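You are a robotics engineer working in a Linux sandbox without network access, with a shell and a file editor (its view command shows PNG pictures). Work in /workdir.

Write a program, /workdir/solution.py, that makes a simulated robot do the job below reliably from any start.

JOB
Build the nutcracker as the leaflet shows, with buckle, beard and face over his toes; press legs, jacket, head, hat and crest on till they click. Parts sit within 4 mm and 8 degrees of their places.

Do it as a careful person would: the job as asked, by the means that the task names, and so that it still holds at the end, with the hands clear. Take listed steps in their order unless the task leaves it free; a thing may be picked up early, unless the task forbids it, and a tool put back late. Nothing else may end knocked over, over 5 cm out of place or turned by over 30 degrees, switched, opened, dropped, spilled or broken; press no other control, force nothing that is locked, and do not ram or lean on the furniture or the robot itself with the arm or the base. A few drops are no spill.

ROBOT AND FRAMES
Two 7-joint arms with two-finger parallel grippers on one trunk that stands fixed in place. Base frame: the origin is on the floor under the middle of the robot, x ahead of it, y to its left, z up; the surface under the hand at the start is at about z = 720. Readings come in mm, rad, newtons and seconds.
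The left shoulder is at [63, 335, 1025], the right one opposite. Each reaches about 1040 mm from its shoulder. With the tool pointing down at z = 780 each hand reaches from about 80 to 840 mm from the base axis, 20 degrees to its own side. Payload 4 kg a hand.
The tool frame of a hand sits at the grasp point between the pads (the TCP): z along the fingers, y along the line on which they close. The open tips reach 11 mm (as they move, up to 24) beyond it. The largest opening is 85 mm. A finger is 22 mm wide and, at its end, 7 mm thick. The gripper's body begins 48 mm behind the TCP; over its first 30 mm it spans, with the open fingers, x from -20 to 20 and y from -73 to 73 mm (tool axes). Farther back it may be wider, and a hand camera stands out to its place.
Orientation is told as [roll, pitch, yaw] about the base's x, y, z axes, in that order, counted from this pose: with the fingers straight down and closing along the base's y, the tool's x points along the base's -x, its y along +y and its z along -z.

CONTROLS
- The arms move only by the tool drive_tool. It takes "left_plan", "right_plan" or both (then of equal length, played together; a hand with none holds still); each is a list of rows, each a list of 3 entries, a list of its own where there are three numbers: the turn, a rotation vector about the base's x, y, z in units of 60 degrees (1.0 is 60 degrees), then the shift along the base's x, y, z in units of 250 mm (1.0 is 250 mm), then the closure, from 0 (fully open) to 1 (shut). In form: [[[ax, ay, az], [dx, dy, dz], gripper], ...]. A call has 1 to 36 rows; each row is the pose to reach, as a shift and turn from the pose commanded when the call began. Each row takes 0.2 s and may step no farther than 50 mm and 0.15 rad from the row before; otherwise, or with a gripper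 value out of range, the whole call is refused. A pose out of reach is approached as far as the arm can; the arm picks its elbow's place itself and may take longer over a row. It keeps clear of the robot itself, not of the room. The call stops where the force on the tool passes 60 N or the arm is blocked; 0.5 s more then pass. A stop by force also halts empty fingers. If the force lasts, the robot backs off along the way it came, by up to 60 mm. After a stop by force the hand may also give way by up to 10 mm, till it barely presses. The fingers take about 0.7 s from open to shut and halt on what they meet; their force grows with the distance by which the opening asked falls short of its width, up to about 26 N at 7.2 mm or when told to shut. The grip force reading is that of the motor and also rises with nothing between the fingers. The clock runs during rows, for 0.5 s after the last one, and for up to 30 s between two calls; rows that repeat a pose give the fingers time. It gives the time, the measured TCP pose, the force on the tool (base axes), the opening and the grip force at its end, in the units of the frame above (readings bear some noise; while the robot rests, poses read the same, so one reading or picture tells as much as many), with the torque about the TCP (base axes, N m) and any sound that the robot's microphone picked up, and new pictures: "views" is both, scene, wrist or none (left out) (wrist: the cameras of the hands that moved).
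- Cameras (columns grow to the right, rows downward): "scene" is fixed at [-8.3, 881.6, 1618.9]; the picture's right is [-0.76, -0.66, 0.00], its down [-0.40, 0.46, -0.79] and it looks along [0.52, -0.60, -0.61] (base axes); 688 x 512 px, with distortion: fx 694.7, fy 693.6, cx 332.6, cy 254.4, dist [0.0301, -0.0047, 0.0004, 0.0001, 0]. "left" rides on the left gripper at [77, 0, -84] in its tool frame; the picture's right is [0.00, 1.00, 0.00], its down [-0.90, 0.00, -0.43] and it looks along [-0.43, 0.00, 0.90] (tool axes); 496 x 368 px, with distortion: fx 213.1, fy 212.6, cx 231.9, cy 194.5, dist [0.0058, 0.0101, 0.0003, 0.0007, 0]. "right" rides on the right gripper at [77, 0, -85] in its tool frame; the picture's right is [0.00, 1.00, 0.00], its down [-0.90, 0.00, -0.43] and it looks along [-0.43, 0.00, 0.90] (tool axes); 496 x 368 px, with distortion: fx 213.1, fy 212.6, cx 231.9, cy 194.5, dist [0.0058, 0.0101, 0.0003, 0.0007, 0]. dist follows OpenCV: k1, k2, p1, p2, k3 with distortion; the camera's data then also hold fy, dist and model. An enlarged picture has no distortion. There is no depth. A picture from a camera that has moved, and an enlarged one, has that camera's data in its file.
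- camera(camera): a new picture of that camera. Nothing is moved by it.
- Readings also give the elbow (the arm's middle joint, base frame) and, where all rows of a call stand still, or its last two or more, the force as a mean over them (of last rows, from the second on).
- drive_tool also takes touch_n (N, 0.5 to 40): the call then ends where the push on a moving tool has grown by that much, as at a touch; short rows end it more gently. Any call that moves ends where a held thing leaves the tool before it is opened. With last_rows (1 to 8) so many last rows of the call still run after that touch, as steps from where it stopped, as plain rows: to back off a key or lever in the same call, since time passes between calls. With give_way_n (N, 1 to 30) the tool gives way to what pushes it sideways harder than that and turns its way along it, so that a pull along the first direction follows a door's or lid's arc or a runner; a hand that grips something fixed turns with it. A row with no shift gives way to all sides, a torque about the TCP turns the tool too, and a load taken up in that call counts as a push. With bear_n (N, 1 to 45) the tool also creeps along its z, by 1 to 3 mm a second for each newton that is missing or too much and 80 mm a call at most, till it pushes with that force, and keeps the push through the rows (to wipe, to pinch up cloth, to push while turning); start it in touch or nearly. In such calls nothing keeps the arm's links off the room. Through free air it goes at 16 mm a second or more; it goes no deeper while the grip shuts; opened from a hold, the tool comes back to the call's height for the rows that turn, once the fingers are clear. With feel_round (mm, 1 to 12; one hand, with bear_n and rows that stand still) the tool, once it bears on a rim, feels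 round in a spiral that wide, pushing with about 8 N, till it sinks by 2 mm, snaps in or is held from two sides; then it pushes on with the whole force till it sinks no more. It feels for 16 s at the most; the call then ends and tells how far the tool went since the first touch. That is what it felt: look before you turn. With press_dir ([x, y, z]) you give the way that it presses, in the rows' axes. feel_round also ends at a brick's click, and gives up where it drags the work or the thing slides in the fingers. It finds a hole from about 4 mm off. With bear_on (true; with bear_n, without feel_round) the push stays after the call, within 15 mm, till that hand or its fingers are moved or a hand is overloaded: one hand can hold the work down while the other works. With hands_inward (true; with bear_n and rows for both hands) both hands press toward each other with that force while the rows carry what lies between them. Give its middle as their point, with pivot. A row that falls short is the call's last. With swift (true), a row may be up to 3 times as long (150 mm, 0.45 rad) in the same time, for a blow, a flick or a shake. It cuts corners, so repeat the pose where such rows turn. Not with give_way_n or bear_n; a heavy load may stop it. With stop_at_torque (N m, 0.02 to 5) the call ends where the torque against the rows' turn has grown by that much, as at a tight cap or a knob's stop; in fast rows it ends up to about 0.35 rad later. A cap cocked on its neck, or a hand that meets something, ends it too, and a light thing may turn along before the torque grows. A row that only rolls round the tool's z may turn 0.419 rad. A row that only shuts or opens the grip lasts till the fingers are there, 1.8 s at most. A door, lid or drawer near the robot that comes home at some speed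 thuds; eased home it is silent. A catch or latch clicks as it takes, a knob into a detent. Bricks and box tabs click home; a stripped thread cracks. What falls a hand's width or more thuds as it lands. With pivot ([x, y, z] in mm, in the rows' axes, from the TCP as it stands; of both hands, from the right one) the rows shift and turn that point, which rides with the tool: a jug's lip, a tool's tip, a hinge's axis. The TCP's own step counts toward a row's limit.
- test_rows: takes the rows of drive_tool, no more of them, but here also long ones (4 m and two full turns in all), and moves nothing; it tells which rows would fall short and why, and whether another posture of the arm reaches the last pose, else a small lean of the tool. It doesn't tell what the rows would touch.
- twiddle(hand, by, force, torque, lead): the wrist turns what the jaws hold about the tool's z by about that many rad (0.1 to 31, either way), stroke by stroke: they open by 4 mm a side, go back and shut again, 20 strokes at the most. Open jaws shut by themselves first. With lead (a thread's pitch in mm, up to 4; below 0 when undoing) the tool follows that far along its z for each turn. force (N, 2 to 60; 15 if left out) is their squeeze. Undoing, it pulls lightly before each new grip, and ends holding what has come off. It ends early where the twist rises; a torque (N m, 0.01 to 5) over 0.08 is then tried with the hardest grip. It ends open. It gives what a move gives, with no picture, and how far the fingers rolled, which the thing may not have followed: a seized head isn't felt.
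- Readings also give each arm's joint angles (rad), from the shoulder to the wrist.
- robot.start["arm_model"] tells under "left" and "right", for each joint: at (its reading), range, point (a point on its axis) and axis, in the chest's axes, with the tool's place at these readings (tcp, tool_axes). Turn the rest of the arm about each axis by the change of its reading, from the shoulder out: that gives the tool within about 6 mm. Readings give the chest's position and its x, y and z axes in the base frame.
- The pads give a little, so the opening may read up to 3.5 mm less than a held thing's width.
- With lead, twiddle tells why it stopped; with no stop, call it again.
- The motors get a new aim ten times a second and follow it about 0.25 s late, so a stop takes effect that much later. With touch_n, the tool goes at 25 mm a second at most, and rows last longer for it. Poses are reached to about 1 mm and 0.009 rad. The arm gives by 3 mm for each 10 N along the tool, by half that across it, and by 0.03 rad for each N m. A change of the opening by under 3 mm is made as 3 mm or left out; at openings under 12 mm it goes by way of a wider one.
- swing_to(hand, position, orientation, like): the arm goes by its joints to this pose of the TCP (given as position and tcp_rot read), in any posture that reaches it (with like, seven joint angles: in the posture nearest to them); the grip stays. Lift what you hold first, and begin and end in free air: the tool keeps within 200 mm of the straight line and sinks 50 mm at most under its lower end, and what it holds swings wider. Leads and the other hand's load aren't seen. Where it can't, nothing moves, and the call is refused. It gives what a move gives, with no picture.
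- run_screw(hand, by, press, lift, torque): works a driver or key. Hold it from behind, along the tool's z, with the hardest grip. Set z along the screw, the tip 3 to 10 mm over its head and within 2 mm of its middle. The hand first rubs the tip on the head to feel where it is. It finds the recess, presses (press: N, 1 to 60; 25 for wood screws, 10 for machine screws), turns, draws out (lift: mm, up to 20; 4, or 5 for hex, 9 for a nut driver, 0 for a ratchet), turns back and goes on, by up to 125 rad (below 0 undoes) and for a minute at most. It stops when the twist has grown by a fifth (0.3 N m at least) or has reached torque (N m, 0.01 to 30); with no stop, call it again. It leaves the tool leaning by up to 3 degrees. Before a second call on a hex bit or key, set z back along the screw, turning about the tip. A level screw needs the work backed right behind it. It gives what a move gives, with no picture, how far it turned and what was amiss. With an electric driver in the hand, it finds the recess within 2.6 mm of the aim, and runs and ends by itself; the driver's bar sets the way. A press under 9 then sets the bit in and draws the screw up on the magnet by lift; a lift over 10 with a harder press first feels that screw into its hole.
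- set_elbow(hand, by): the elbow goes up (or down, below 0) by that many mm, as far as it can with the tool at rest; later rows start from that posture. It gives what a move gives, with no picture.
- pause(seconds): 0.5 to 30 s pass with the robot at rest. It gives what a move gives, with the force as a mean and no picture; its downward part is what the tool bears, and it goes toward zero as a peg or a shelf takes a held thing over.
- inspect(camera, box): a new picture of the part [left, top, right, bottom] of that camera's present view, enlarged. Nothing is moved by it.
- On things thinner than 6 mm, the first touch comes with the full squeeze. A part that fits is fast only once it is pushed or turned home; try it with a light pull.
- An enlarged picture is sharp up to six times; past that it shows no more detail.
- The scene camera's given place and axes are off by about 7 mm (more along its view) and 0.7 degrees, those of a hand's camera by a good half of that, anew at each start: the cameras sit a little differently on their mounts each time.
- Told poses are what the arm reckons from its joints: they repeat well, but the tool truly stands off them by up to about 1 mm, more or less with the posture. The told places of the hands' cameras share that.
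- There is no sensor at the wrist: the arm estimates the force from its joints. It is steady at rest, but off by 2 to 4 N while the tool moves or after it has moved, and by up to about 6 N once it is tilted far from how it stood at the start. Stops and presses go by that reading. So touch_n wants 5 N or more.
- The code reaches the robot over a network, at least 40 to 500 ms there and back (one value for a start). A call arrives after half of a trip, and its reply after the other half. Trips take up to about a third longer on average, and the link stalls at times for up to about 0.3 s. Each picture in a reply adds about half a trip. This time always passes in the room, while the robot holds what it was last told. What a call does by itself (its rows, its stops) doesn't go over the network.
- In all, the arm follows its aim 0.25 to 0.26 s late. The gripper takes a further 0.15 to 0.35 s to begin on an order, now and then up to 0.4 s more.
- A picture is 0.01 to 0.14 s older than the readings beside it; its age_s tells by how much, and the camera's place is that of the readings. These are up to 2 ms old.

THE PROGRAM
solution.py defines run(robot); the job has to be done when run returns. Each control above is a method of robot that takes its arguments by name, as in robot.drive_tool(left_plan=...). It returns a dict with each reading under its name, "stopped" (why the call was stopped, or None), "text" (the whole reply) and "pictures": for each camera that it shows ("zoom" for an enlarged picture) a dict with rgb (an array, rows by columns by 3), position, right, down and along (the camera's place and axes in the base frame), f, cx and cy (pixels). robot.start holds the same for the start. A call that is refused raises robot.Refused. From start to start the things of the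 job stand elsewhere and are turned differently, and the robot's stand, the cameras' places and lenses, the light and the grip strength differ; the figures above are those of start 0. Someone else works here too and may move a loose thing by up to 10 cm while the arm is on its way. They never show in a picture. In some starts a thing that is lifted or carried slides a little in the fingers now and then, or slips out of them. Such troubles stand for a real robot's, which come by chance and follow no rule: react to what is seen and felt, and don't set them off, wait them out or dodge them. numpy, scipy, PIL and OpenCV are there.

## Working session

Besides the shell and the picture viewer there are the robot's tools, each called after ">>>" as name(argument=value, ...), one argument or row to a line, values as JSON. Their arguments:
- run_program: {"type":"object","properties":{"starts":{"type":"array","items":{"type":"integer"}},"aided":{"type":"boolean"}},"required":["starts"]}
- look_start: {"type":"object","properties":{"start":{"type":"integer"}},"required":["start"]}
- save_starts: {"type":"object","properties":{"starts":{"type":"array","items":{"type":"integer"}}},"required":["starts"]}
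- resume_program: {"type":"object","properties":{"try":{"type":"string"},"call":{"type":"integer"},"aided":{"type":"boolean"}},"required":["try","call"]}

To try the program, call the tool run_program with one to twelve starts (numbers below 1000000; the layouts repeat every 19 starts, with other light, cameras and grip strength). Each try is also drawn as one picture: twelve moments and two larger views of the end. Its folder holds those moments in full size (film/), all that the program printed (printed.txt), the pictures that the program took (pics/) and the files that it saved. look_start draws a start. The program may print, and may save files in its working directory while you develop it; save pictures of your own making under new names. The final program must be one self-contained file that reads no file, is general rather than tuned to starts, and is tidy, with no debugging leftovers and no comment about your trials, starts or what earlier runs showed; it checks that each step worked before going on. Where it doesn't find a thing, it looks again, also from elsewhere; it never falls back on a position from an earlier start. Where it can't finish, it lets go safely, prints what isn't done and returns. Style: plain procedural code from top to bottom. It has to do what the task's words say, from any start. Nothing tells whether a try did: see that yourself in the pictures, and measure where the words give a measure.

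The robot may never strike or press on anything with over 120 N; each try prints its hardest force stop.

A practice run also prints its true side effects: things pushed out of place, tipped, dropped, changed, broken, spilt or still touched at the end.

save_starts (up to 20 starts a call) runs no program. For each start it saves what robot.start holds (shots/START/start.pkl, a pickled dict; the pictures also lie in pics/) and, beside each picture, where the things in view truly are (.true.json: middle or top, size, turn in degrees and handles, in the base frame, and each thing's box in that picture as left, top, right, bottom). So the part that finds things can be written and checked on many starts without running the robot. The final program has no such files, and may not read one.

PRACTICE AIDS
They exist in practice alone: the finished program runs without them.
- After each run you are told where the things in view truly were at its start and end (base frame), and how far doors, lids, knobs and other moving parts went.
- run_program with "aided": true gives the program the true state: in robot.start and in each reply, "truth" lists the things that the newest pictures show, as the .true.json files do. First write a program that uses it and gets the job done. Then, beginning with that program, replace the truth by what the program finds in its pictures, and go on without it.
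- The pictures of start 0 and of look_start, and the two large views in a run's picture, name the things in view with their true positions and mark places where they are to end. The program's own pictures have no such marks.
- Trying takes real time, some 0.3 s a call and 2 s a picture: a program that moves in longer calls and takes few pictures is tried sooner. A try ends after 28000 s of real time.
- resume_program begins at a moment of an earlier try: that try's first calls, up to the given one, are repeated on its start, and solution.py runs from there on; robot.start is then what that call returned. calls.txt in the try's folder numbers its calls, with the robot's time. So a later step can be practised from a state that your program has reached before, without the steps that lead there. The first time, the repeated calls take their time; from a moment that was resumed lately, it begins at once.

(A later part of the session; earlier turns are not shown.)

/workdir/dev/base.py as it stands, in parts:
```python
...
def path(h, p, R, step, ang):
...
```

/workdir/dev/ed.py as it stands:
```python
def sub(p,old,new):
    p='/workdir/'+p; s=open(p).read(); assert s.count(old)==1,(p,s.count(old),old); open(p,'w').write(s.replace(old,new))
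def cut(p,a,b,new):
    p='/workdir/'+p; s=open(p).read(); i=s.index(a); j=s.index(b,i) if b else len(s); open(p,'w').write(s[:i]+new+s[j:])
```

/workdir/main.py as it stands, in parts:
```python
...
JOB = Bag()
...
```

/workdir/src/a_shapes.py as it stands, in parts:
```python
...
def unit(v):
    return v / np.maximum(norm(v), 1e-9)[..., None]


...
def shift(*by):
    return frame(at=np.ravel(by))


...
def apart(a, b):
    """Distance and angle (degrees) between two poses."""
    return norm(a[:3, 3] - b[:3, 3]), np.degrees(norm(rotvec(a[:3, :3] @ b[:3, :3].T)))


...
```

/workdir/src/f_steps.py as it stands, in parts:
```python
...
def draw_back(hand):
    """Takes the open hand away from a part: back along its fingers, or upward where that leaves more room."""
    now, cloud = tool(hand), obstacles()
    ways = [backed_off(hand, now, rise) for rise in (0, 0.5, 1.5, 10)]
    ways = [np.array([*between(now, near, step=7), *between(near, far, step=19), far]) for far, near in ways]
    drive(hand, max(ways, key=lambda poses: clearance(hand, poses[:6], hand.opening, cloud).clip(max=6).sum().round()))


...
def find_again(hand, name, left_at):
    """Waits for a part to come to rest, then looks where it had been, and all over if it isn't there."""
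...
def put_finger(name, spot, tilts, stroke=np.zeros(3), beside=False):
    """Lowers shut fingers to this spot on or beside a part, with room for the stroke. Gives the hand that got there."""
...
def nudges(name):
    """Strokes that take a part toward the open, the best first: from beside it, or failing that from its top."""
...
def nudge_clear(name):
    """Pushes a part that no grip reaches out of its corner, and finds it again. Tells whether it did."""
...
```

```bash
cd /workdir; cat src/f_steps.py
```

```text
# ---------------------------------------------------------------- the steps of the leaflet

LEG_PLACES = [shift(14.5, 0, 24), shift(-14.5, 0, 24)]
ARM_PLACES = [shift(32.8, 0, 189), shift(-32.8, 0, 189) @ turn('z', 180)]
STEPS = {       # part: its places on the plinth, what carries it, how far it slides on, whether it clicks
    'leg 1': (LEG_PLACES, ['plinth'], 13, True),
    'leg 2': (LEG_PLACES, ['plinth'], 13, True),
    'skirt': ([shift(0, 0, 92)], ['leg 1', 'leg 2'], 11, False),
    'belt': ([shift(0, 0, 120)], ['skirt'], 23, False),
    'jacket': ([shift(0, 0, 131)], ['skirt', 'belt'], 12, True),
    'arm 1': (ARM_PLACES, ['jacket'], 12.5, False),
    'arm 2': (ARM_PLACES, ['jacket'], 12.5, False),
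    'head': ([shift(0, 0, 197)], ['jacket'], 11, True),
    'hat': ([shift(0, 0, 239)], ['head'], 11, True),
    'crest': ([shift(0, 0, 279)], ['hat'], 9, True),
    'staff': ([shift(-47, -28, 6.5)], ['plinth'], 17.5, False),
}


def hover(name):
    """How far above its place a part is held before it goes on."""
    return STEPS[name][2] + (20 if name == 'staff' else 7)


def free_places(name):
    return [place for place in STEPS[name][0] if all(apart(place, taken)[0] > 1 for taken in JOB.placed.values())]


def backed_off(hand, pose, rise=0):
    """The two poses by which the open hand comes to this one or leaves it, the farther first."""
    away = unit(rise * UP - pose[:3, 2])
    return within_reach(hand, shift(65 * away) @ pose), shift(28 * away) @ pose


def draw_back(hand):
    """Takes the open hand away from a part: back along its fingers, or upward where that leaves more room."""
    now, cloud = tool(hand), obstacles()
    ways = [backed_off(hand, now, rise) for rise in (0, 0.5, 1.5, 10)]
    ways = [np.array([*between(now, near, step=7), *between(near, far, step=19), far]) for far, near in ways]
    drive(hand, max(ways, key=lambda poses: clearance(hand, poses[:6], hand.opening, cloud).clip(max=6).sum().round()))


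def let_go(hand, rest):
    """Opens the fingers, leaving the part at this pose."""
    JOB.poses[hand.load], hand.load = rest, None
    fingers(hand, opening_for(hand.width))
    draw_back(hand)


def find_again(hand, name, left_at):
    """Waits for a part to come to rest, then looks where it had been, and all over if it isn't there."""
    JOB.fallen.add(name)
    JOB.reply = JOB.robot.pause(seconds=2)
    if apart(left_at, JOB.poses[name])[0] > 150 or not look_at_part(hand, name, True):
        JOB.poses[name] = shift(*left_at[:2, 3], JOB.table)
        search_for(name)


def lose(hand):
    """Finds a part that has slipped out: on the figure if it fell over its place, or else on the table.
    Gives that place if the part has come to sit in it."""
    name, hand.load = hand.load, None
    print(f'The {name} slipped out of the {hand.name} hand.')
    JOB.fallen.add(name)
    picked_up, left_at = JOB.poses[name], tool(hand) @ hand.hold
    draw_back(hand)
    for place in free_places(name):
        target = JOB.poses['plinth'] @ place
        if norm((left_at - target)[:2, 3]) < 45 and look_on_figure(hand, name, target):
            return place if sits_at(name, JOB.poses[name], target) else None
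    JOB.poses[name] = picked_up
    fingers(hand, 85)
    find_again(hand, name, left_at)


def take(name, move):
    """Grips the part and lifts it. Returns early, to have the move planned anew, where things aren't as planned."""
    hand, model = move.hand, model_of(name)
    middle = shift(model.middle * UP)
    grip, planned = move.grip, move.start
    grasp, JOB.poses[name] = planned @ grip, planned
    hand.opening = opening_for(move.width)
    if faceless(name, apply(grip, hand.mount[:3, 3])) and stand_to_see(hand, name, planned, [(0, -1, 1.2)]):
        if not look_at_part(hand, name, True):
            return search_for(name)
    far, near = backed_off(hand, grasp)
    if not travel(hand, far, then=[near, grasp, shift(28 * UP) @ grasp]):
        return JOB.shunned.append((hand, grasp))
    if not look_at_part(hand, name, True):
        JOB.fallen.add(name)
        return search_for(name)
    moved, swung = apart(JOB.poses[name] @ middle, planned @ middle)
    grasp = JOB.poses[name] @ grip
    if moved > 8 or swung > 8 or np.isinf(tightness(hand, grasp, move.width, obstacles(name)) + effort(hand, grasp)):
        return
    seen, near = JOB.poses[name], backed_off(hand, grasp)[1]
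    if (drive(hand, [*between(tool(hand), near, step=5), *between(near, grasp, step=4), grasp], touch_n=10)
            and look_at_part(hand, name, False) and apart(JOB.poses[name] @ middle, seen @ middle)[0] < 3):
        settle(hand, JOB.poses[name] @ grip)
        if move.width - 7 < fingers(hand, 0) < move.width + 4:
            return lift(hand, name, grip, move.lean)
        fingers(hand, opening_for(move.width))
    JOB.shunned.append((hand, grasp))
    drive(hand, [*between(tool(hand), near, step=10), *between(near, far), far])


def lift(hand, name, grip, lean):
    """Lifts the gripped part a little and measures it in the fingers; puts it back if it doesn't sit well there."""
    hand.load, hand.width, hand.shifts = name, float(reading(hand, 'finger_gap')), 0
    hand.hold = inverse(tool(hand)) @ JOB.poses[name]
    hand.hold[1, 3] = inverse(grip)[1, 3] + (hand.hold[1, :3] - inverse(grip)[1, :3]) @ -grip[:3, 3]
    slide(hand, shift(28 * UP) @ tool(hand), step=6)
    if still_held(hand) and (dangles(hand) or not look_at_load(hand, lean)):
        JOB.shunned.append((hand, tool(hand)))
        lower(hand, JOB.poses[name])


def holds_steady(hand):
    """Measures the held part anew. Tells whether it sits about as before; puts it aside if it can't be made out or
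    keeps shifting."""
    before = hand.hold
    if not dangles(hand) and look_at_load(hand):
        steady = max(apart(hand.hold, before)) < 4
        hand.shifts += not steady
        if steady or hand.shifts < 6:
            return steady
    start_over(hand)
    return False


def lower(hand, rest):
    """Lowers the held part till it touches, and leaves it there."""
    touch_down(hand, shift(-1.5 * UP) @ rest @ inverse(hand.hold))
    if still_held(hand):
        let_go(hand, rest)


def note_dangling(hand):
    """Takes the load to hang from the finger tips by its top, and measures it there."""
    now, hand.width = tool(hand), float(reading(hand, 'finger_gap'))
    top = apply(now @ hand.hold, model_of(hand.load).corners)[:, 2].max()
    sag = max(top - apply(now, tip(hand.width) * UP)[2] - 6, 0)
    hand.hold = inverse(now) @ shift(-sag * UP) @ now @ hand.hold
    look_at_load(hand)


def put_aside(hand):
    """Lays the held part on a free spot, turned as it is or else on its side. Tells whether the hand is rid of it."""
    if dangles(hand):
        note_dangling(hand)
    name, held = hand.load, tool(hand) @ hand.hold
    model, cloud = model_of(name), obstacles(name)
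    rests = [shift(-np.r_[apply(held, model.middle)[:2], apply(held, model.corners)[:, 2].min()]) @ held][name == 'staff':]
    rests += lying(kind_of(name), roll_of(DOWN @ hand.hold))[:1]
    for gap, rest, yaw, spot in product((0, 15), rests, (0, 45, -45, 90, -90, 135, -135, 180), free_spots(name, cloud)):
        if hand.load is None or not still_held(hand) or dangles(hand):
            break
        rest = shift(spot + gap * UP) @ turn('z', yaw) @ rest
        pose = rest @ inverse(hand.hold)
        if (effort(hand, pose) + tightness(hand, shift(3 * UP) @ pose, hand.width, cloud) < 9
                and travel(hand, shift(40 * UP) @ pose, then=[pose])):
            lower(hand, rest)
    return hand.load is None


def start_over(hand):
    """Puts the held part aside and finds it there, so that it can be taken anew. Tells whether it did."""
    name = hand.load
    if not still_held(hand) or not put_aside(hand):
        return False
    left_at = JOB.poses[name]
    under = shift(*apply(left_at, model_of(name).middle * UP)[:2], JOB.table)
    rests = [turned_like(left_at, pose, ALIKE.get(kind_of(name), 360)) for pose in resting_poses(name)]
    JOB.poses[name] = under @ min(rests, key=lambda pose: norm(((pose - left_at)[:3, :3] * [1, 1, 3]).ravel()))
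    find_again(hand, name, left_at)
    return True


def set_down(hand, rest):
    """Puts the held part down on the table, to be taken anew."""
    pose = rest @ inverse(hand.hold)
    if not travel(hand, shift(25 * UP) @ pose, then=[pose]):
        JOB.shunned.append((hand, pose))
    elif holds_steady(hand):
        slide(hand, shift(10 * UP) @ rest @ inverse(hand.hold))
        lower(hand, rest)


def lookout(hand, above, carriers):
    """A pose near this one above the carriers from which the camera sees their top well."""
    points = np.vstack([apply(JOB.poses[name], model_of(name).skin[::10]) for name in carriers])
    target = above @ hand.hold
    points = points[np.argsort(norm(points - target[:3, 3]))[:80]]
    aside = unit(above[:3, 0] * [1, 1, 0] + 1e-3 * above[:3, 2])
    poses = [within_reach(hand, shift(up * UP - across * aside) @ above @ shift(0, 0, -back))
             for up in (18, 40, 65, 90) for across in (0, 35, 70) for back in (0, 50)]
    rooms = clearance(hand, np.array(poses), hand.width, obstacles(hand.load), True)
    costs = []
    for pose, room in zip(poses, rooms):
        hand.lens.pose = pose @ hand.mount
        eye = hand.lens.pose[:3, 3]
        others = [name for name in JOB.poses if name != hand.load]
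        covered = hidden(blockers(hand, pose, points.mean(0), 30, others), points, eye) | ~in_picture(hand.lens, points)
        steep = unit(eye - points.mean(0))[2]
        costs.append(3 * covered.mean() + norm(eye - points.mean(0)) / 250 - steep + apart(pose, above)[0] / 400
                     + 1.5 * near_edge(pose @ hand.hold)
                     + 10 * (room < (1 if pose is poses[0] else 12)) + 10 * (not in_reach(posture(hand, pose))))
    return poses[np.argmin(costs)] if min(costs) < 9 else above


def measure_figure(hand, place, carriers):
    """Measures the figure, then the parts that carry this place. Gives the place's pose, or None if they have gone."""
    plinth, whole = JOB.poses['plinth'], with_riders('plinth', JOB.placed)
    part = merged([(model_of(name), JOB.placed.get(name, np.eye(4))) for name in carriers])
    view = snap(hand, apply(plinth, part.corners), 25, without=['plinth', *JOB.placed])
    fit = simplest_fit(whole, view, None, ([plinth], (9, 9, 0), (4, 4, 0.7, 0.15, 0.15, 1)),
                       ([plinth @ turn('z', yaw) for yaw in (0, -3, 3, -6, 6)], (9, 9, 0), (4, 4, 0.7, 0.15, 0.15, 2)))
    if fit.quality < LIKELY:
        return None
    set_pose('plinth', shift(0, 0, JOB.table - fit.pose[2, 3]) @ fit.pose)
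    view.blockers = blockers(hand, tool(hand), apply(fit.pose, part.middle), 40, carriers)
    return refine(part, fit.pose, view, np.eye(3), np.array([0.7, 0.7, 0.4, 0.3, 0.3, 1]), 1.2) @ place


def find_tip(hand, top):
    """Rests the staff on the plinth beside its hole, to learn just where its tip is under the fingers."""
    sides = np.array([tool(hand) @ shift(0, side, 0) for side in (8, -8)])
    rooms = [clearance(hand, shift(-down * UP) @ sides, hand.width, obstacles('staff')) for down in (0, 20)]
    slide(hand, sides[np.minimum(*rooms).argmax()])
    touch_down(hand, shift(-32 * UP) @ tool(hand))
    held = tool(hand) @ hand.hold
    foot = look_at_tip(hand, np.r_[held[:2, 3], top])
    lean = np.cross(held[:3, 2], unit(apply(held, 80 * UP) - foot))
    hand.hold = inverse(tool(hand)) @ frame(spin(lean) @ held[:3, :3], foot)
    slide(hand, shift(5 * UP) @ tool(hand))


def work_in(hand, name, seat, grope):
    """Lowers the held part till the hand is at the seat. Tells whether it went in.

    Where it catches on the rim it is wiggled, and with grope also lifted and set down a little off to each side.
    """
    depth = STEPS[name][2]
    mouth = apply(hand.hold, np.array([-13.3, 0, -12]) if kind_of(name) == 'arm' else np.zeros(3))
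    circle = [np.array([np.cos(a), np.sin(a), 0]) for a in np.arange(1, 13) * np.pi / 3]

    def to_go():
        return tool(hand)[2, 3] - seat[2, 3]

    def caught():
        return to_go() > min(depth - 4, 8) and not JOB.clicked

    JOB.clicked = False
    for aside in [np.zeros(3), *circle[:6 * grope]]:
        if aside.any():
            slide(hand, shift(4 * UP) @ tool(hand))
        settle(hand, shift((depth + 4) * UP + 2.2 * aside) @ seat, mouth)
        touch_down(hand, shift(-(to_go() + 1) * UP) @ tool(hand))
        if name == 'staff' and to_go() > depth - 3:
            press(hand, 9, [tool(hand)] * 2, feel_round=4)
        if to_go() > 2 and not (aside.any() and caught()):
            start = tool(hand)
            press(hand, 9, [shift(1.5 * way) @ about(apply(start, mouth), turn('z', 4 * np.sin(i * np.pi / 6))) @ start
                            for i, way in enumerate(circle, 1)] + [start] * 2)
        if not caught() or not still_held(hand):
            break
    went_in = not caught()
    for force in (22, 32) if STEPS[name][3] and went_in and still_held(hand) else ():
        if not JOB.clicked and to_go() > -4:
            press(hand, force, [tool(hand)] * 8)
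    return went_in


def put_on(hand, name, place, grope):
    """Takes the held part over its place, slides it on, presses it home and lets go. Gives 'on', 'blocked' or None."""
    _, carriers, depth, _ = STEPS[name]
    target = JOB.poses['plinth'] @ place
    rise = shift(hover(name) * UP + 4 * (kind_of(name) == 'arm') * target[:3, 0])
    seat = target @ inverse(hand.hold)
    if not travel(hand, lookout(hand, rise @ seat, carriers), then=[rise @ seat, seat]):
        return JOB.shunned.append((hand, seat))
    if not holds_steady(hand):
        return None
    target = measure_figure(hand, place, carriers)
    if target is None:
        JOB.shunned.append((hand, seat))
        return search_for('plinth')
    seat = target @ inverse(hand.hold)
    if not travel(hand, rise @ seat, then=[seat]):
        return JOB.shunned.append((hand, seat))
    if not holds_steady(hand):
        return None
    if name == 'staff':
        find_tip(hand, target[2, 3] + depth)
    seat = target @ inverse(hand.hold)
    went_in = work_in(hand, name, seat, grope)
    if not still_held(hand) and not JOB.clicked:
        return None
    if not went_in:
        slide(hand, shift(hover(name) * UP) @ seat, step=6)
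        return 'blocked'
    let_go(hand, target)
    return 'on'


def put_finger(name, spot, tilts, stroke=np.zeros(3), beside=False):
    """Lowers shut fingers to this spot on or beside a part, with room for the stroke. Gives the hand that got there."""
    poses = np.array([shift(spot) @ turn('z', heading) @ turn('y', -tilt) @ turn('z', roll) @ DOWN @ shift(0, 0, -tip(0))
                      for heading, tilt in [(0, 0), *product((-90, -45, 0, 45, 90), tilts)] for roll in range(0, 360, 15)])
    leaning = (1 + poses[:, 2, 2]) / (1 - np.cos(np.radians(max(tilts))))
    clouds, options = [obstacles(None if beside else name), obstacles(name), obstacles(name)], []
    for hand in HANDS.values():
        costs = effort(hand, poses) + 2 * leaning
        for share, cloud in zip((0, 0.5, 1), clouds):
            left = costs < 9
            costs[left] += 9 * ramp(clearance(hand, shift(share * stroke) @ poses[left], 0, cloud), 5, 0.5) ** 2
        options += [(cost, hand, pose) for cost, pose in zip(costs, poses) if cost < 9]
    for _, hand, pose in sorted(options, key=lambda option: option[0])[:6]:
        fingers(hand, 0)
        if travel(hand, shift(15 * UP) @ pose, then=[pose, shift(stroke) @ pose]):
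            touch_down(hand, pose if beside else shift(-5 * UP) @ pose)
            return hand


def lift_finger(hand):
    slide(hand, within_reach(hand, shift(35 * UP) @ tool(hand)), step=10)


def nudges(name):
    """Strokes that take a part toward the open, the best first: from beside it, or failing that from its top."""
    points = apply(JOB.poses[name], model_of(name).skin)
    centre, cloud, solids, options = points.mean(0), obstacles(name), solids_besides(name), []
    top = np.r_[centre[:2], points[norm((points - centre)[:, :2]) < 8, 2].max()]
    low = np.r_[centre[:2], min(centre[2], points[:, 2].min() + 14)]
    for heading in range(0, 360, 15):
        way, side = turn('z', heading)[:3, :2].T
        rear = np.min((points - centre) @ way, where=np.abs((points - centre) @ side) < 11, initial=0)
        before, after = [cloud.tree.query(spot + np.outer((15, 60, 120), UP))[0].mean()
                         - 2 * max(0, 610 - spot[0]) - 0.7 * max(0, spot[0] - 750) for spot in (centre, centre + 45 * way)]
        rubbing = max(inside(solids, points[::5] + far * way + 2 * UP).mean() for far in (15, 30, 45))
        gain = after - before - 100 * rubbing
        if gain > 0 and rubbing < 0.1:
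            options += [(gain + 50, low + (rear - 15) * way, 55 * way, True), (gain, top - 3 * way, 45 * way, False)]
    return [option[1:] for option in sorted(options, key=lambda option: -option[0])]


def nudge_clear(name):
    """Pushes a part that no grip reaches out of its corner, and finds it again. Tells whether it did."""
    for spot, stroke, beside in nudges(name):
        if hand := put_finger(name, spot, (20, 40), stroke, beside):
            rows = between(tool(hand), shift(stroke) @ tool(hand), step=4)
            if beside:
                drive(hand, rows, touch_n=10)
            else:
                press(hand, 7, rows)
            lift_finger(hand)
            JOB.poses[name] = shift(0.8 * stroke) @ JOB.poses[name]
            draw_back(hand)
            find_again(hand, name, JOB.poses[name])
            return True
    return False


def push_down(name, force):
    """Presses on the top of a part with shut fingers. Gives the hand that did."""
    spot = apply(JOB.poses[name], np.array([-8 * (kind_of(name) == 'arm'), 0, model_of(name).corners[:, 2].max()]))
    if hand := put_finger(name, spot, (10, 20)):
        press(hand, force, [tool(hand)] * 8)
        lift_finger(hand)
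        fingers(hand, 85)
    return hand


def make_sure(hand, name, place):
    """Looks at a part that has been let go, and presses on it till it is home. Notes it as placed if it is."""
    place = place @ turn('y', HANG * (kind_of(name) == 'arm'))
    clicks, wanted = STEPS[name][3], JOB.poses['plinth'] @ place
    for force in (25, 35, 45, 0) if clicks else (10, 15, 0):
        seen = look_at_place(hand, name, wanted)
        JOB.poses[name] = seen.pose if seen else wanted
        if not seen or not force or name in ('belt', 'staff') or (JOB.clicked if clicks else seen.high < 1.8):
            break
        hand = push_down(name, force) or hand
    right = bool(seen) and seen.right
    if clicks and JOB.clicked != right:
        print(f'The {name} has clicked on but seems out of place.' if JOB.clicked else f'The {name} gave no click.')
    if right or (clicks and JOB.clicked):
        JOB.placed[name], JOB.poses[name] = place, wanted


def fit_part(name):
    """Takes the part to its place, by as many moves and tries as that needs."""
    options = [(place, copy) for place in free_places(name) for copy in turned_copies(name, place)]
    JOB.shunned, JOB.cramped, JOB.clicked = [], False, False
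    blocks = pushes = searches = rests = 0
    for _ in range(40):
        if name in JOB.placed:
            return
        hand = next((hand for hand in HANDS.values() if hand.load), None)
        if hand and not still_held(hand):
            if (place := lose(hand)) is not None:
                make_sure(hand, name, place)
            continue
        if hand and dangles(hand):
            start_over(hand)
            continue
        move = plan(name, [JOB.poses['plinth'] @ copy for _, copy in options], hand)
        cornered = hand is None and (move is None or len(JOB.shunned) > 3) and (JOB.cramped or name in JOB.fallen)
        if cornered and pushes < 6 and nudge_clear(name):
            JOB.shunned, JOB.cramped, pushes = [], False, pushes + 1
        elif move is None:
            if JOB.cramped and hand and start_over(hand):
                JOB.cramped = False
            elif JOB.shunned or not JOB.cramped:
                JOB.shunned, JOB.cramped = [], True
            elif hand is None and searches < 2:
                search_for(name)
                searches += 1
            else:
                raise GiveUp(f'no grip takes the {name} to its place')
        elif hand is None:
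            take(name, move)
        elif move.goal is None:
            set_down(hand, move.end)
            rests += hand.load is None
            JOB.cramped |= rests > 2
        else:
            place, copy = options[move.goal]
            outcome = put_on(hand, name, copy, name != 'staff' and blocks > (name == 'skirt'))
            blocks += outcome == 'blocked'
            if outcome == 'blocked' and name == 'skirt':
                hand.hold = hand.hold @ turn('z', 90)       # its two holes can't be seen from above
            if outcome == 'blocked' and blocks % 3 == 0:
                start_over(hand)
            if outcome == 'on':
                make_sure(hand, name, place)
    raise GiveUp(f'the {name} would not go on')


def get_bearings():
    survey(['leaflet', 'board', 'plinth'])
    JOB.table = np.mean([calibrate(hand) for hand in list(HANDS.values())[::-1]])
    survey(['leaflet', 'board', *LOOSE])
    JOB.top = table_top()


def look_over():
    """The parts that a last look doesn't find in their places; the crest stands for all that is under it."""
    hands = sorted(HANDS.values(), key=lambda hand: norm(reading(hand, 'position') - JOB.poses['plinth'][:3, 3]))
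    return [name for name in ('crest', 'arm 1', 'arm 2')
            if not any((seen := look_at_place(hand, name, JOB.poses[name])) and seen.right for hand in hands)]


def run(robot):
    begin(robot)
    try:
        get_bearings()
        for name in STEPS:
            fit_part(name)
        amiss = look_over()
        print(f'All parts are on, but these seem out of place: {", ".join(amiss)}.' if amiss else 'The nutcracker is built.')
    except (GiveUp, robot.Refused) as reason:
        print(f'Stopped: {reason}. Not done: {", ".join(name for name in STEPS if name not in JOB.placed) or "the last look"}.')
    for hand in sorted(HANDS.values(), key=lambda hand: hand.load is None):
        try:
            if hand.load and still_held(hand) and not put_aside(hand):
                print(f'There is no safe place to leave the {hand.load}.')
            park(hand)
        except (GiveUp, robot.Refused) as reason:
            print(f'Stopped: {reason}.')
```

```bash
cd /workdir; cat > /tmp/e1.py <<'EOF'
import sys; sys.path.insert(0,'dev')
from ed import *
sub('src/f_steps.py','''def nudge_clear(name):
    """Pushes a part that no grip reaches out of its corner, and finds it again. Tells whether it did."""
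    for spot, stroke, beside in nudges(name):
        if hand := put_finger(name, spot, (20, 40), stroke, beside):
''','''def nudge_clear(name, in_vain):
    """Pushes a part that no grip reaches out of its corner, and finds it again. Tells whether there was a way to push.

    A stroke that leaves the part where it was is noted, and those like it are left out from then on.
    """
    before = JOB.poses[name]
    for spot, stroke, beside in nudges(name):
        if any(beside == how and unit(stroke) @ way > 0.85 for way, how in in_vain):
            continue
        if hand := put_finger(name, spot, (20, 40), stroke, beside):
''')
sub('src/f_steps.py','''            JOB.poses[name] = shift(0.8 * stroke) @ JOB.poses[name]
            draw_back(hand)
            find_again(hand, name, JOB.poses[name])
            return True
''','''            JOB.poses[name] = shift(0.8 * stroke) @ before
            draw_back(hand)
            find_again(hand, name, JOB.poses[name])
            if apart(before, JOB.poses[name])[0] < 10:
                in_vain.append((unit(stroke), beside))
            return True
''')
sub('src/f_steps.py','''    blocks = pushes = searches = rests = 0
''','''    blocks = pushes = searches = rests = 0
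    idle_strokes = []
''')
sub('src/f_steps.py','nudge_clear(name):\n            JOB.shunned','nudge_clear(name, idle_strokes):\n            JOB.shunned')
EOF
python3 /tmp/e1.py; grep -n "nudge_clear" dev/*.py src/*.py; cat src/a_shapes.py
```

```text
dev/wrap.py:81:for _n in 'fit_part take set_down put_on lose search_for find calibrate park make_sure look_at_part push_down put_aside holds_steady nudge_clear look_on_figure'.split(): _trace(_n, None)
src/f_steps.py:349:def nudge_clear(name, in_vain):
src/f_steps.py:420:        if cornered and pushes < 6 and nudge_clear(name, idle_strokes):
"""Builds the nutcracker: finds each part with the hand cameras, plans a grip for it and presses it on.

Lengths are in mm. A pose is a 4x4 matrix. A part's z is its upright axis and its front is -y.
"""
from contextlib import suppress
from itertools import product
from types import SimpleNamespace as Bag

import cv2
import numpy as np
from scipy.ndimage import maximum_filter, minimum_filter
from scipy.optimize import least_squares
from scipy.spatial import ConvexHull, Delaunay, cKDTree
from scipy.spatial.transform import Rotation as Rot

UP = np.array([0.0, 0.0, 1.0])
COLOURS = ['red', 'gold', 'wood', 'skin', 'blue', 'green', 'white', 'black']


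# ---------------------------------------------------------------- poses

def norm(v):
    return np.linalg.norm(v, axis=-1)


def unit(v):
    return v / np.maximum(norm(v), 1e-9)[..., None]


def ramp(value, low, high):
    return np.clip((value - low) / (high - low), 0, 1)


def frame(rot=np.eye(3), at=(0, 0, 0)):
    pose = np.eye(4)
    pose[:3, :3], pose[:3, 3] = rot, at
    return pose


def shift(*by):
    return frame(at=np.ravel(by))


def turn(axis, degrees):
    return frame(Rot.from_euler(axis, degrees, degrees=True).as_matrix())


def levelled(pose):
    return shift(pose[:3, 3]) @ turn('z', np.degrees(np.arctan2(pose[1, 0], pose[0, 0])))


def spin(vector):
    return Rot.from_rotvec(vector).as_matrix()


def rotvec(rot):
    return Rot.from_matrix(rot).as_rotvec()


def inverse(pose):
    return np.linalg.inv(pose)


def apply(pose, points):
    return points @ pose[:3, :3].T + pose[:3, 3]


def apart(a, b):
    """Distance and angle (degrees) between two poses."""
    return norm(a[:3, 3] - b[:3, 3]), np.degrees(norm(rotvec(a[:3, :3] @ b[:3, :3].T)))


# ---------------------------------------------------------------- shapes of the things

def turned(colour, *profile, at=(0, 0), sides=24, arc=None, oval=1.0):
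    """A round piece, from rows of (radius, height)."""
    a = np.radians(np.linspace(*arc, sides) if arc else np.arange(sides) * 360 / sides)
    return colour, np.array([np.c_[at[0] + r * np.cos(a), at[1] + oval * r * np.sin(a), np.full(sides, z)]
                             for r, z in profile])


def squared(colour, *profile, at=(0, 0)):
    """A four-sided piece, from rows of (half width, half depth, height[, shift along y])."""
    return colour, np.array([[(at[0] + i * x, at[1] + sum(off) + j * y, z)
                              for i, j in ((1, -1), (1, 1), (-1, 1), (-1, -1))] for x, y, z, *off in profile], float)


def painted(radius, corners):
    """An outline on a round piece, from corners given as (degrees from the front, height)."""
    a, z = np.hstack(np.linspace(corners, np.roll(corners, -1, 0), 1 + 16 // len(corners), endpoint=False)).reshape(-1, 2).T
    return 'paint', np.c_[radius * np.sin(np.radians(a)), -radius * np.cos(np.radians(a)), z][None]


def pair(make, x):
    return [make(x), make(-x)]


SHAPES = {
    'leaflet': [squared('white', (210, 1.5, 0, 1.5), (210, 1.5, 265, 154.5)),
                squared('white', (210, 94, 0, 99), (210, 94, 3, 99))],
    'board': [squared('wood', (85, 115, 0), (85, 115, 20.5)),
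              squared('wood', (28, 11.2, 20.5), (28, 11.2, 109.5), at=(0, 75))],
    'plinth': [squared('green', (65, 47, 0), (65, 47, 23), (64, 46, 24)),
               turned('hole', (5.5, 24), at=(-47, -28), sides=12),
               *pair(lambda x: turned('wood', (4, 24), (4, 35.8), (2.8, 37), at=(x, 0), sides=12), 14.5),
               *pair(lambda x: turned('black', (9.5, 24), (8.7, 28.6), (6.7, 32.7), (3.6, 35.2), (0.5, 36.2),
                                      at=(x, -24), sides=16, oval=1.16), 14.5)],
    'leg': [turned('black', (11.8, 0), (11.8, 6), (10.7, 13), (12.1, 36.6)),
            turned('gold', (13, 36.6), (13, 41), (11.6, 42)), turned('white', (11.6, 42), (12.6, 68)),
            turned('wood', (4, 68), (4, 77.5), (2.6, 79), sides=12), turned('hole', (5.3, 0), sides=12)],
    'skirt': [turned('gold', (29, 0), (29, 4.9), sides=32), turned('red', (29, 4.9), (28.6, 11), (25.1, 28), sides=32),
              squared('wood', (9, 9, 28), (9, 9, 49.5), (7.5, 7.5, 51))],
    'belt': [turned('black', (25.2, 0), (26, 0.8), (26, 10.2), (25.2, 11), sides=32),
             squared('hole', (9.3, 9.3, 11)), squared('hole', (10.3, 10.3, 0)),
             squared('gold', (7.9, 1.4, 0.5), (7.9, 1.4, 10.5), at=(0, -26.8))],
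    'jacket': [turned('red', (24, 0), (25, 1), (28, 57), (27, 58), sides=32), turned('gold', (12.5, 58), (12.5, 66)),
               squared('wood', (7, 7, 66), (7, 7, 75.5), (5.5, 5.5, 77)), squared('hole', (10.4, 10.4, 0)),
               *pair(lambda x: squared('hole', (5.3, 6.3, 58), at=(x, 0)), 19.5),
               squared('red', (5, 3.6, 3, 38.5), (5, 3.6, 52, 29.4)),
               squared('white', (1, 3.3, 28.4, -26.8), (11, 3.3, 43.8, -28.8), (11, 3.3, 63.9, -28.8))],
    'arm': [squared('gold', (18.4, 10.4, 0), (18.9, 10.9, 1), (18.9, 10.9, 4.2), (18.6, 10.6, 5.2), (17.9, 9.9, 5.9),
                    (16.9, 8.9, 6.2)),
            squared('wood', (3, 4, -12.5), (4, 5, -11.5), (4, 5, 0), at=(-13.3, 0)),
            turned('gold', (10.6, -7.4), (10.6, 0), at=(7.7, 0), sides=20),
            turned('red', (9.15, -53), (10.4, -7.4), at=(7.7, 0), sides=20),
            turned('gold', (9.25, -60.5), (9.25, -53), at=(7.7, 0), sides=20),
            turned('white', (0.5, -76.3), (7.75, -72), (8.6, -66.3), (6.3, -60.5), at=(7.7, 0), sides=16)],
    'head': [turned('white', (27.2, 2), (27.2, 21), (24.2, 40.7), sides=20, arc=(-15, 195)),
             turned('skin', (22.6, 0), (23.6, 1), (24, 41), (23, 42), sides=32),
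             squared('skin', (3.6, 5.5, 18, -25.5), (1.5, 2, 31, -22)),
             turned('wood', (6, 42), (6, 51.5), (4.5, 53), sides=16), squared('hole', (8.3, 8.3, 0)),
             painted(23.7, [(-22, 2.9), (22, 2.9), (22, 9.8), (-22, 9.8)]),
             *pair(lambda x: painted(23.8, [(42.5 * x, 19.4), (20 * x, 17.4), (9 * x, 17.3), (9 * x, 13.2), (27.5 * x, 12.8)]), 1),
             *pair(lambda x: painted(23.9, [(x + 5.8 * np.cos(a), 27.6 + 2.9 * np.sin(a)) for a in np.arange(17) * 0.37]), 23)],
    'hat': [turned('gold', (26, 0), (26, 7.6), sides=32), turned('blue', (26, 7.6), (25, 8.9), (27.4, 34.7), sides=32),
            turned('gold', (27.4, 34.7), (28.1, 38.9), sides=32), turned('blue', (28.1, 38.9), (27, 40), sides=32),
            turned('wood', (3.5, 40), (3.5, 47.8), (2.3, 49), sides=12), turned('hole', (7.2, 0), sides=16)],
    'crest': [turned('gold', (9, 0), (9, 9.4), (6.35, 12.3), (9, 15.7), (9.5, 20.4), (6.9, 25.2), (1.7, 28.3), sides=20),
              turned('hole', (4.9, 0), sides=12)],
    'staff': [turned('white', (4.4, 0), (4.4, 137), sides=16),
              turned('gold', (6.9, 137), (6.9, 150), (4.1, 152), (9, 157.5), (9, 164), (3, 171), sides=16)],
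}


def build(pieces, spacing):
    """Turns pieces into convex solids (for sight lines), points on their edges and coloured points on their skin."""
    solids, edges, skin = [], [], []
    for colour, rings in pieces:
        count, sides = rings.shape[:2]
        after = np.roll(rings, -1, 1)
        if colour in ('hole', 'paint'):
            outs = unit(rings[0] * [1, 1, 0]) if colour == 'paint' else [UP if rings[0, 0, 2] > 0 else -UP] * sides
            edges += [(a, b, out, out, True) for a, b, out in zip(rings[0], after[0], outs)]
            continue
        faces = unit(np.cross(after[1:] - rings[:-1], rings[1:] - after[:-1]))
        around = np.concatenate([np.tile(-UP, (1, sides, 1)), faces, np.tile(UP, (1, sides, 1))])
        for i, j in np.ndindex(count, sides):
            edges.append((rings[i, j], after[i, j], around[i, j], around[i + 1, j], around[i, j] @ around[i + 1, j] < 0.85))
        for i, j in np.ndindex(count - 1, sides):
            edges.append((rings[i, j], rings[i + 1, j], faces[i, j - 1], faces[i, j], sides == 4))
        for i in range(count - 1):
            normals = np.vstack([faces[i], -UP, UP])
            solids.append(np.c_[normals, np.sum(normals * np.vstack([rings[i], rings[i, 0], rings[i + 1, 0]]), 1)])
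        middles = np.repeat(rings[[0, -1]].mean(1, keepdims=True), sides, 1)
        low = np.concatenate([middles[:1], rings])
        high = np.concatenate([rings, middles[1:]])
        corners = np.array([low, np.roll(low, -1, 1), np.roll(high, -1, 1), high]).reshape(4, -1, 3)
        for a, b, c in (corners[[0, 1, 2]], corners[[0, 2, 3]]):
            area = norm(np.cross(b - a, c - a)) / 2
            skin.append(np.c_[a, b, c, around.reshape(-1, 3), area, np.full(len(a), COLOURS.index(colour))])
    rows = []
    for a, b, left, right, sharp in edges:
        steps = int(norm(b - a) / spacing * 1.5 + 0.75)
        rows += [np.r_[a + (b - a) * (i + 0.5) / steps, unit(b - a), left, right, sharp] for i in range(steps)]
    rows, skin = np.array(rows), np.vstack(skin)
    area = np.cumsum(skin[:, 12])
    marks = np.arange(0.5, area[-1] / spacing ** 2)
    skin = skin[np.searchsorted(area, marks * spacing ** 2)]
    u, v = np.sqrt(marks * 0.7548777 % 1)[:, None], (marks * 0.5698403 % 1)[:, None]
    points = (1 - u) * skin[:, :3] + u * (1 - v) * skin[:, 3:6] + u * v * skin[:, 6:9]
    outer = ~inside(solids, points + 0.3 * skin[:, 9:12])
    corners = np.vstack([rings.reshape(-1, 3) for _, rings in pieces])
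    return Bag(solids=solids, edge=rows[:, :3], along=rows[:, 3:6], left=rows[:, 6:9], right=rows[:, 9:12],
               sharp=rows[:, 12] > 0, skin=points[outer], normal=skin[outer, 9:12], colour=skin[outer, 13].astype(int),
               corners=corners, middle=(corners.min(0) + corners.max(0)) / 2,
               radius=norm(corners.max(0) - corners.min(0)) / 2)


def inside(solids, points):
    return np.any([(points @ planes[:, :3].T < planes[:, 3]).all(1) for planes in solids], 0)


def hidden(solids, points, eye):
    """Which of the points have one of the solids between them and the eye."""
    rays = unit(eye - points)
    start = points + 0.4 * rays
    out = np.zeros(len(points), bool)
    for planes in solids:
        rate = rays @ planes[:, :3].T
        meet = (planes[:, 3] - 0.03 - start @ planes[:, :3].T) / np.where(np.abs(rate) < 1e-9, 1e-9, rate)
        enter = np.where(rate < 0, meet, 0).max(1).clip(0)
        out |= enter < np.minimum(np.where(rate >= 0, meet, 1e4).min(1), norm(eye - points))
    return out


SPACING = {'leaflet': 12, 'board': 5, 'plinth': 3, 'crest': 1.3}
MODELS = {kind: build(pieces, SPACING.get(kind, 2)) for kind, pieces in SHAPES.items()}
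FACE = build(SHAPES['head'][2:3] + SHAPES['head'][5:], 1)       # the nose and the paint
FACE.solids = MODELS['head'].solids
TIP = build([turned('white', (2.9, 0), (4.4, 1.5), (4.4, 12), sides=16)], 0.7)       # the staff's foot, with no upper rim
vars(TIP).update({key: vars(TIP)[key][TIP.edge[:, 2] < 11.5] for key in ('edge', 'along', 'left', 'right', 'sharp')})
```

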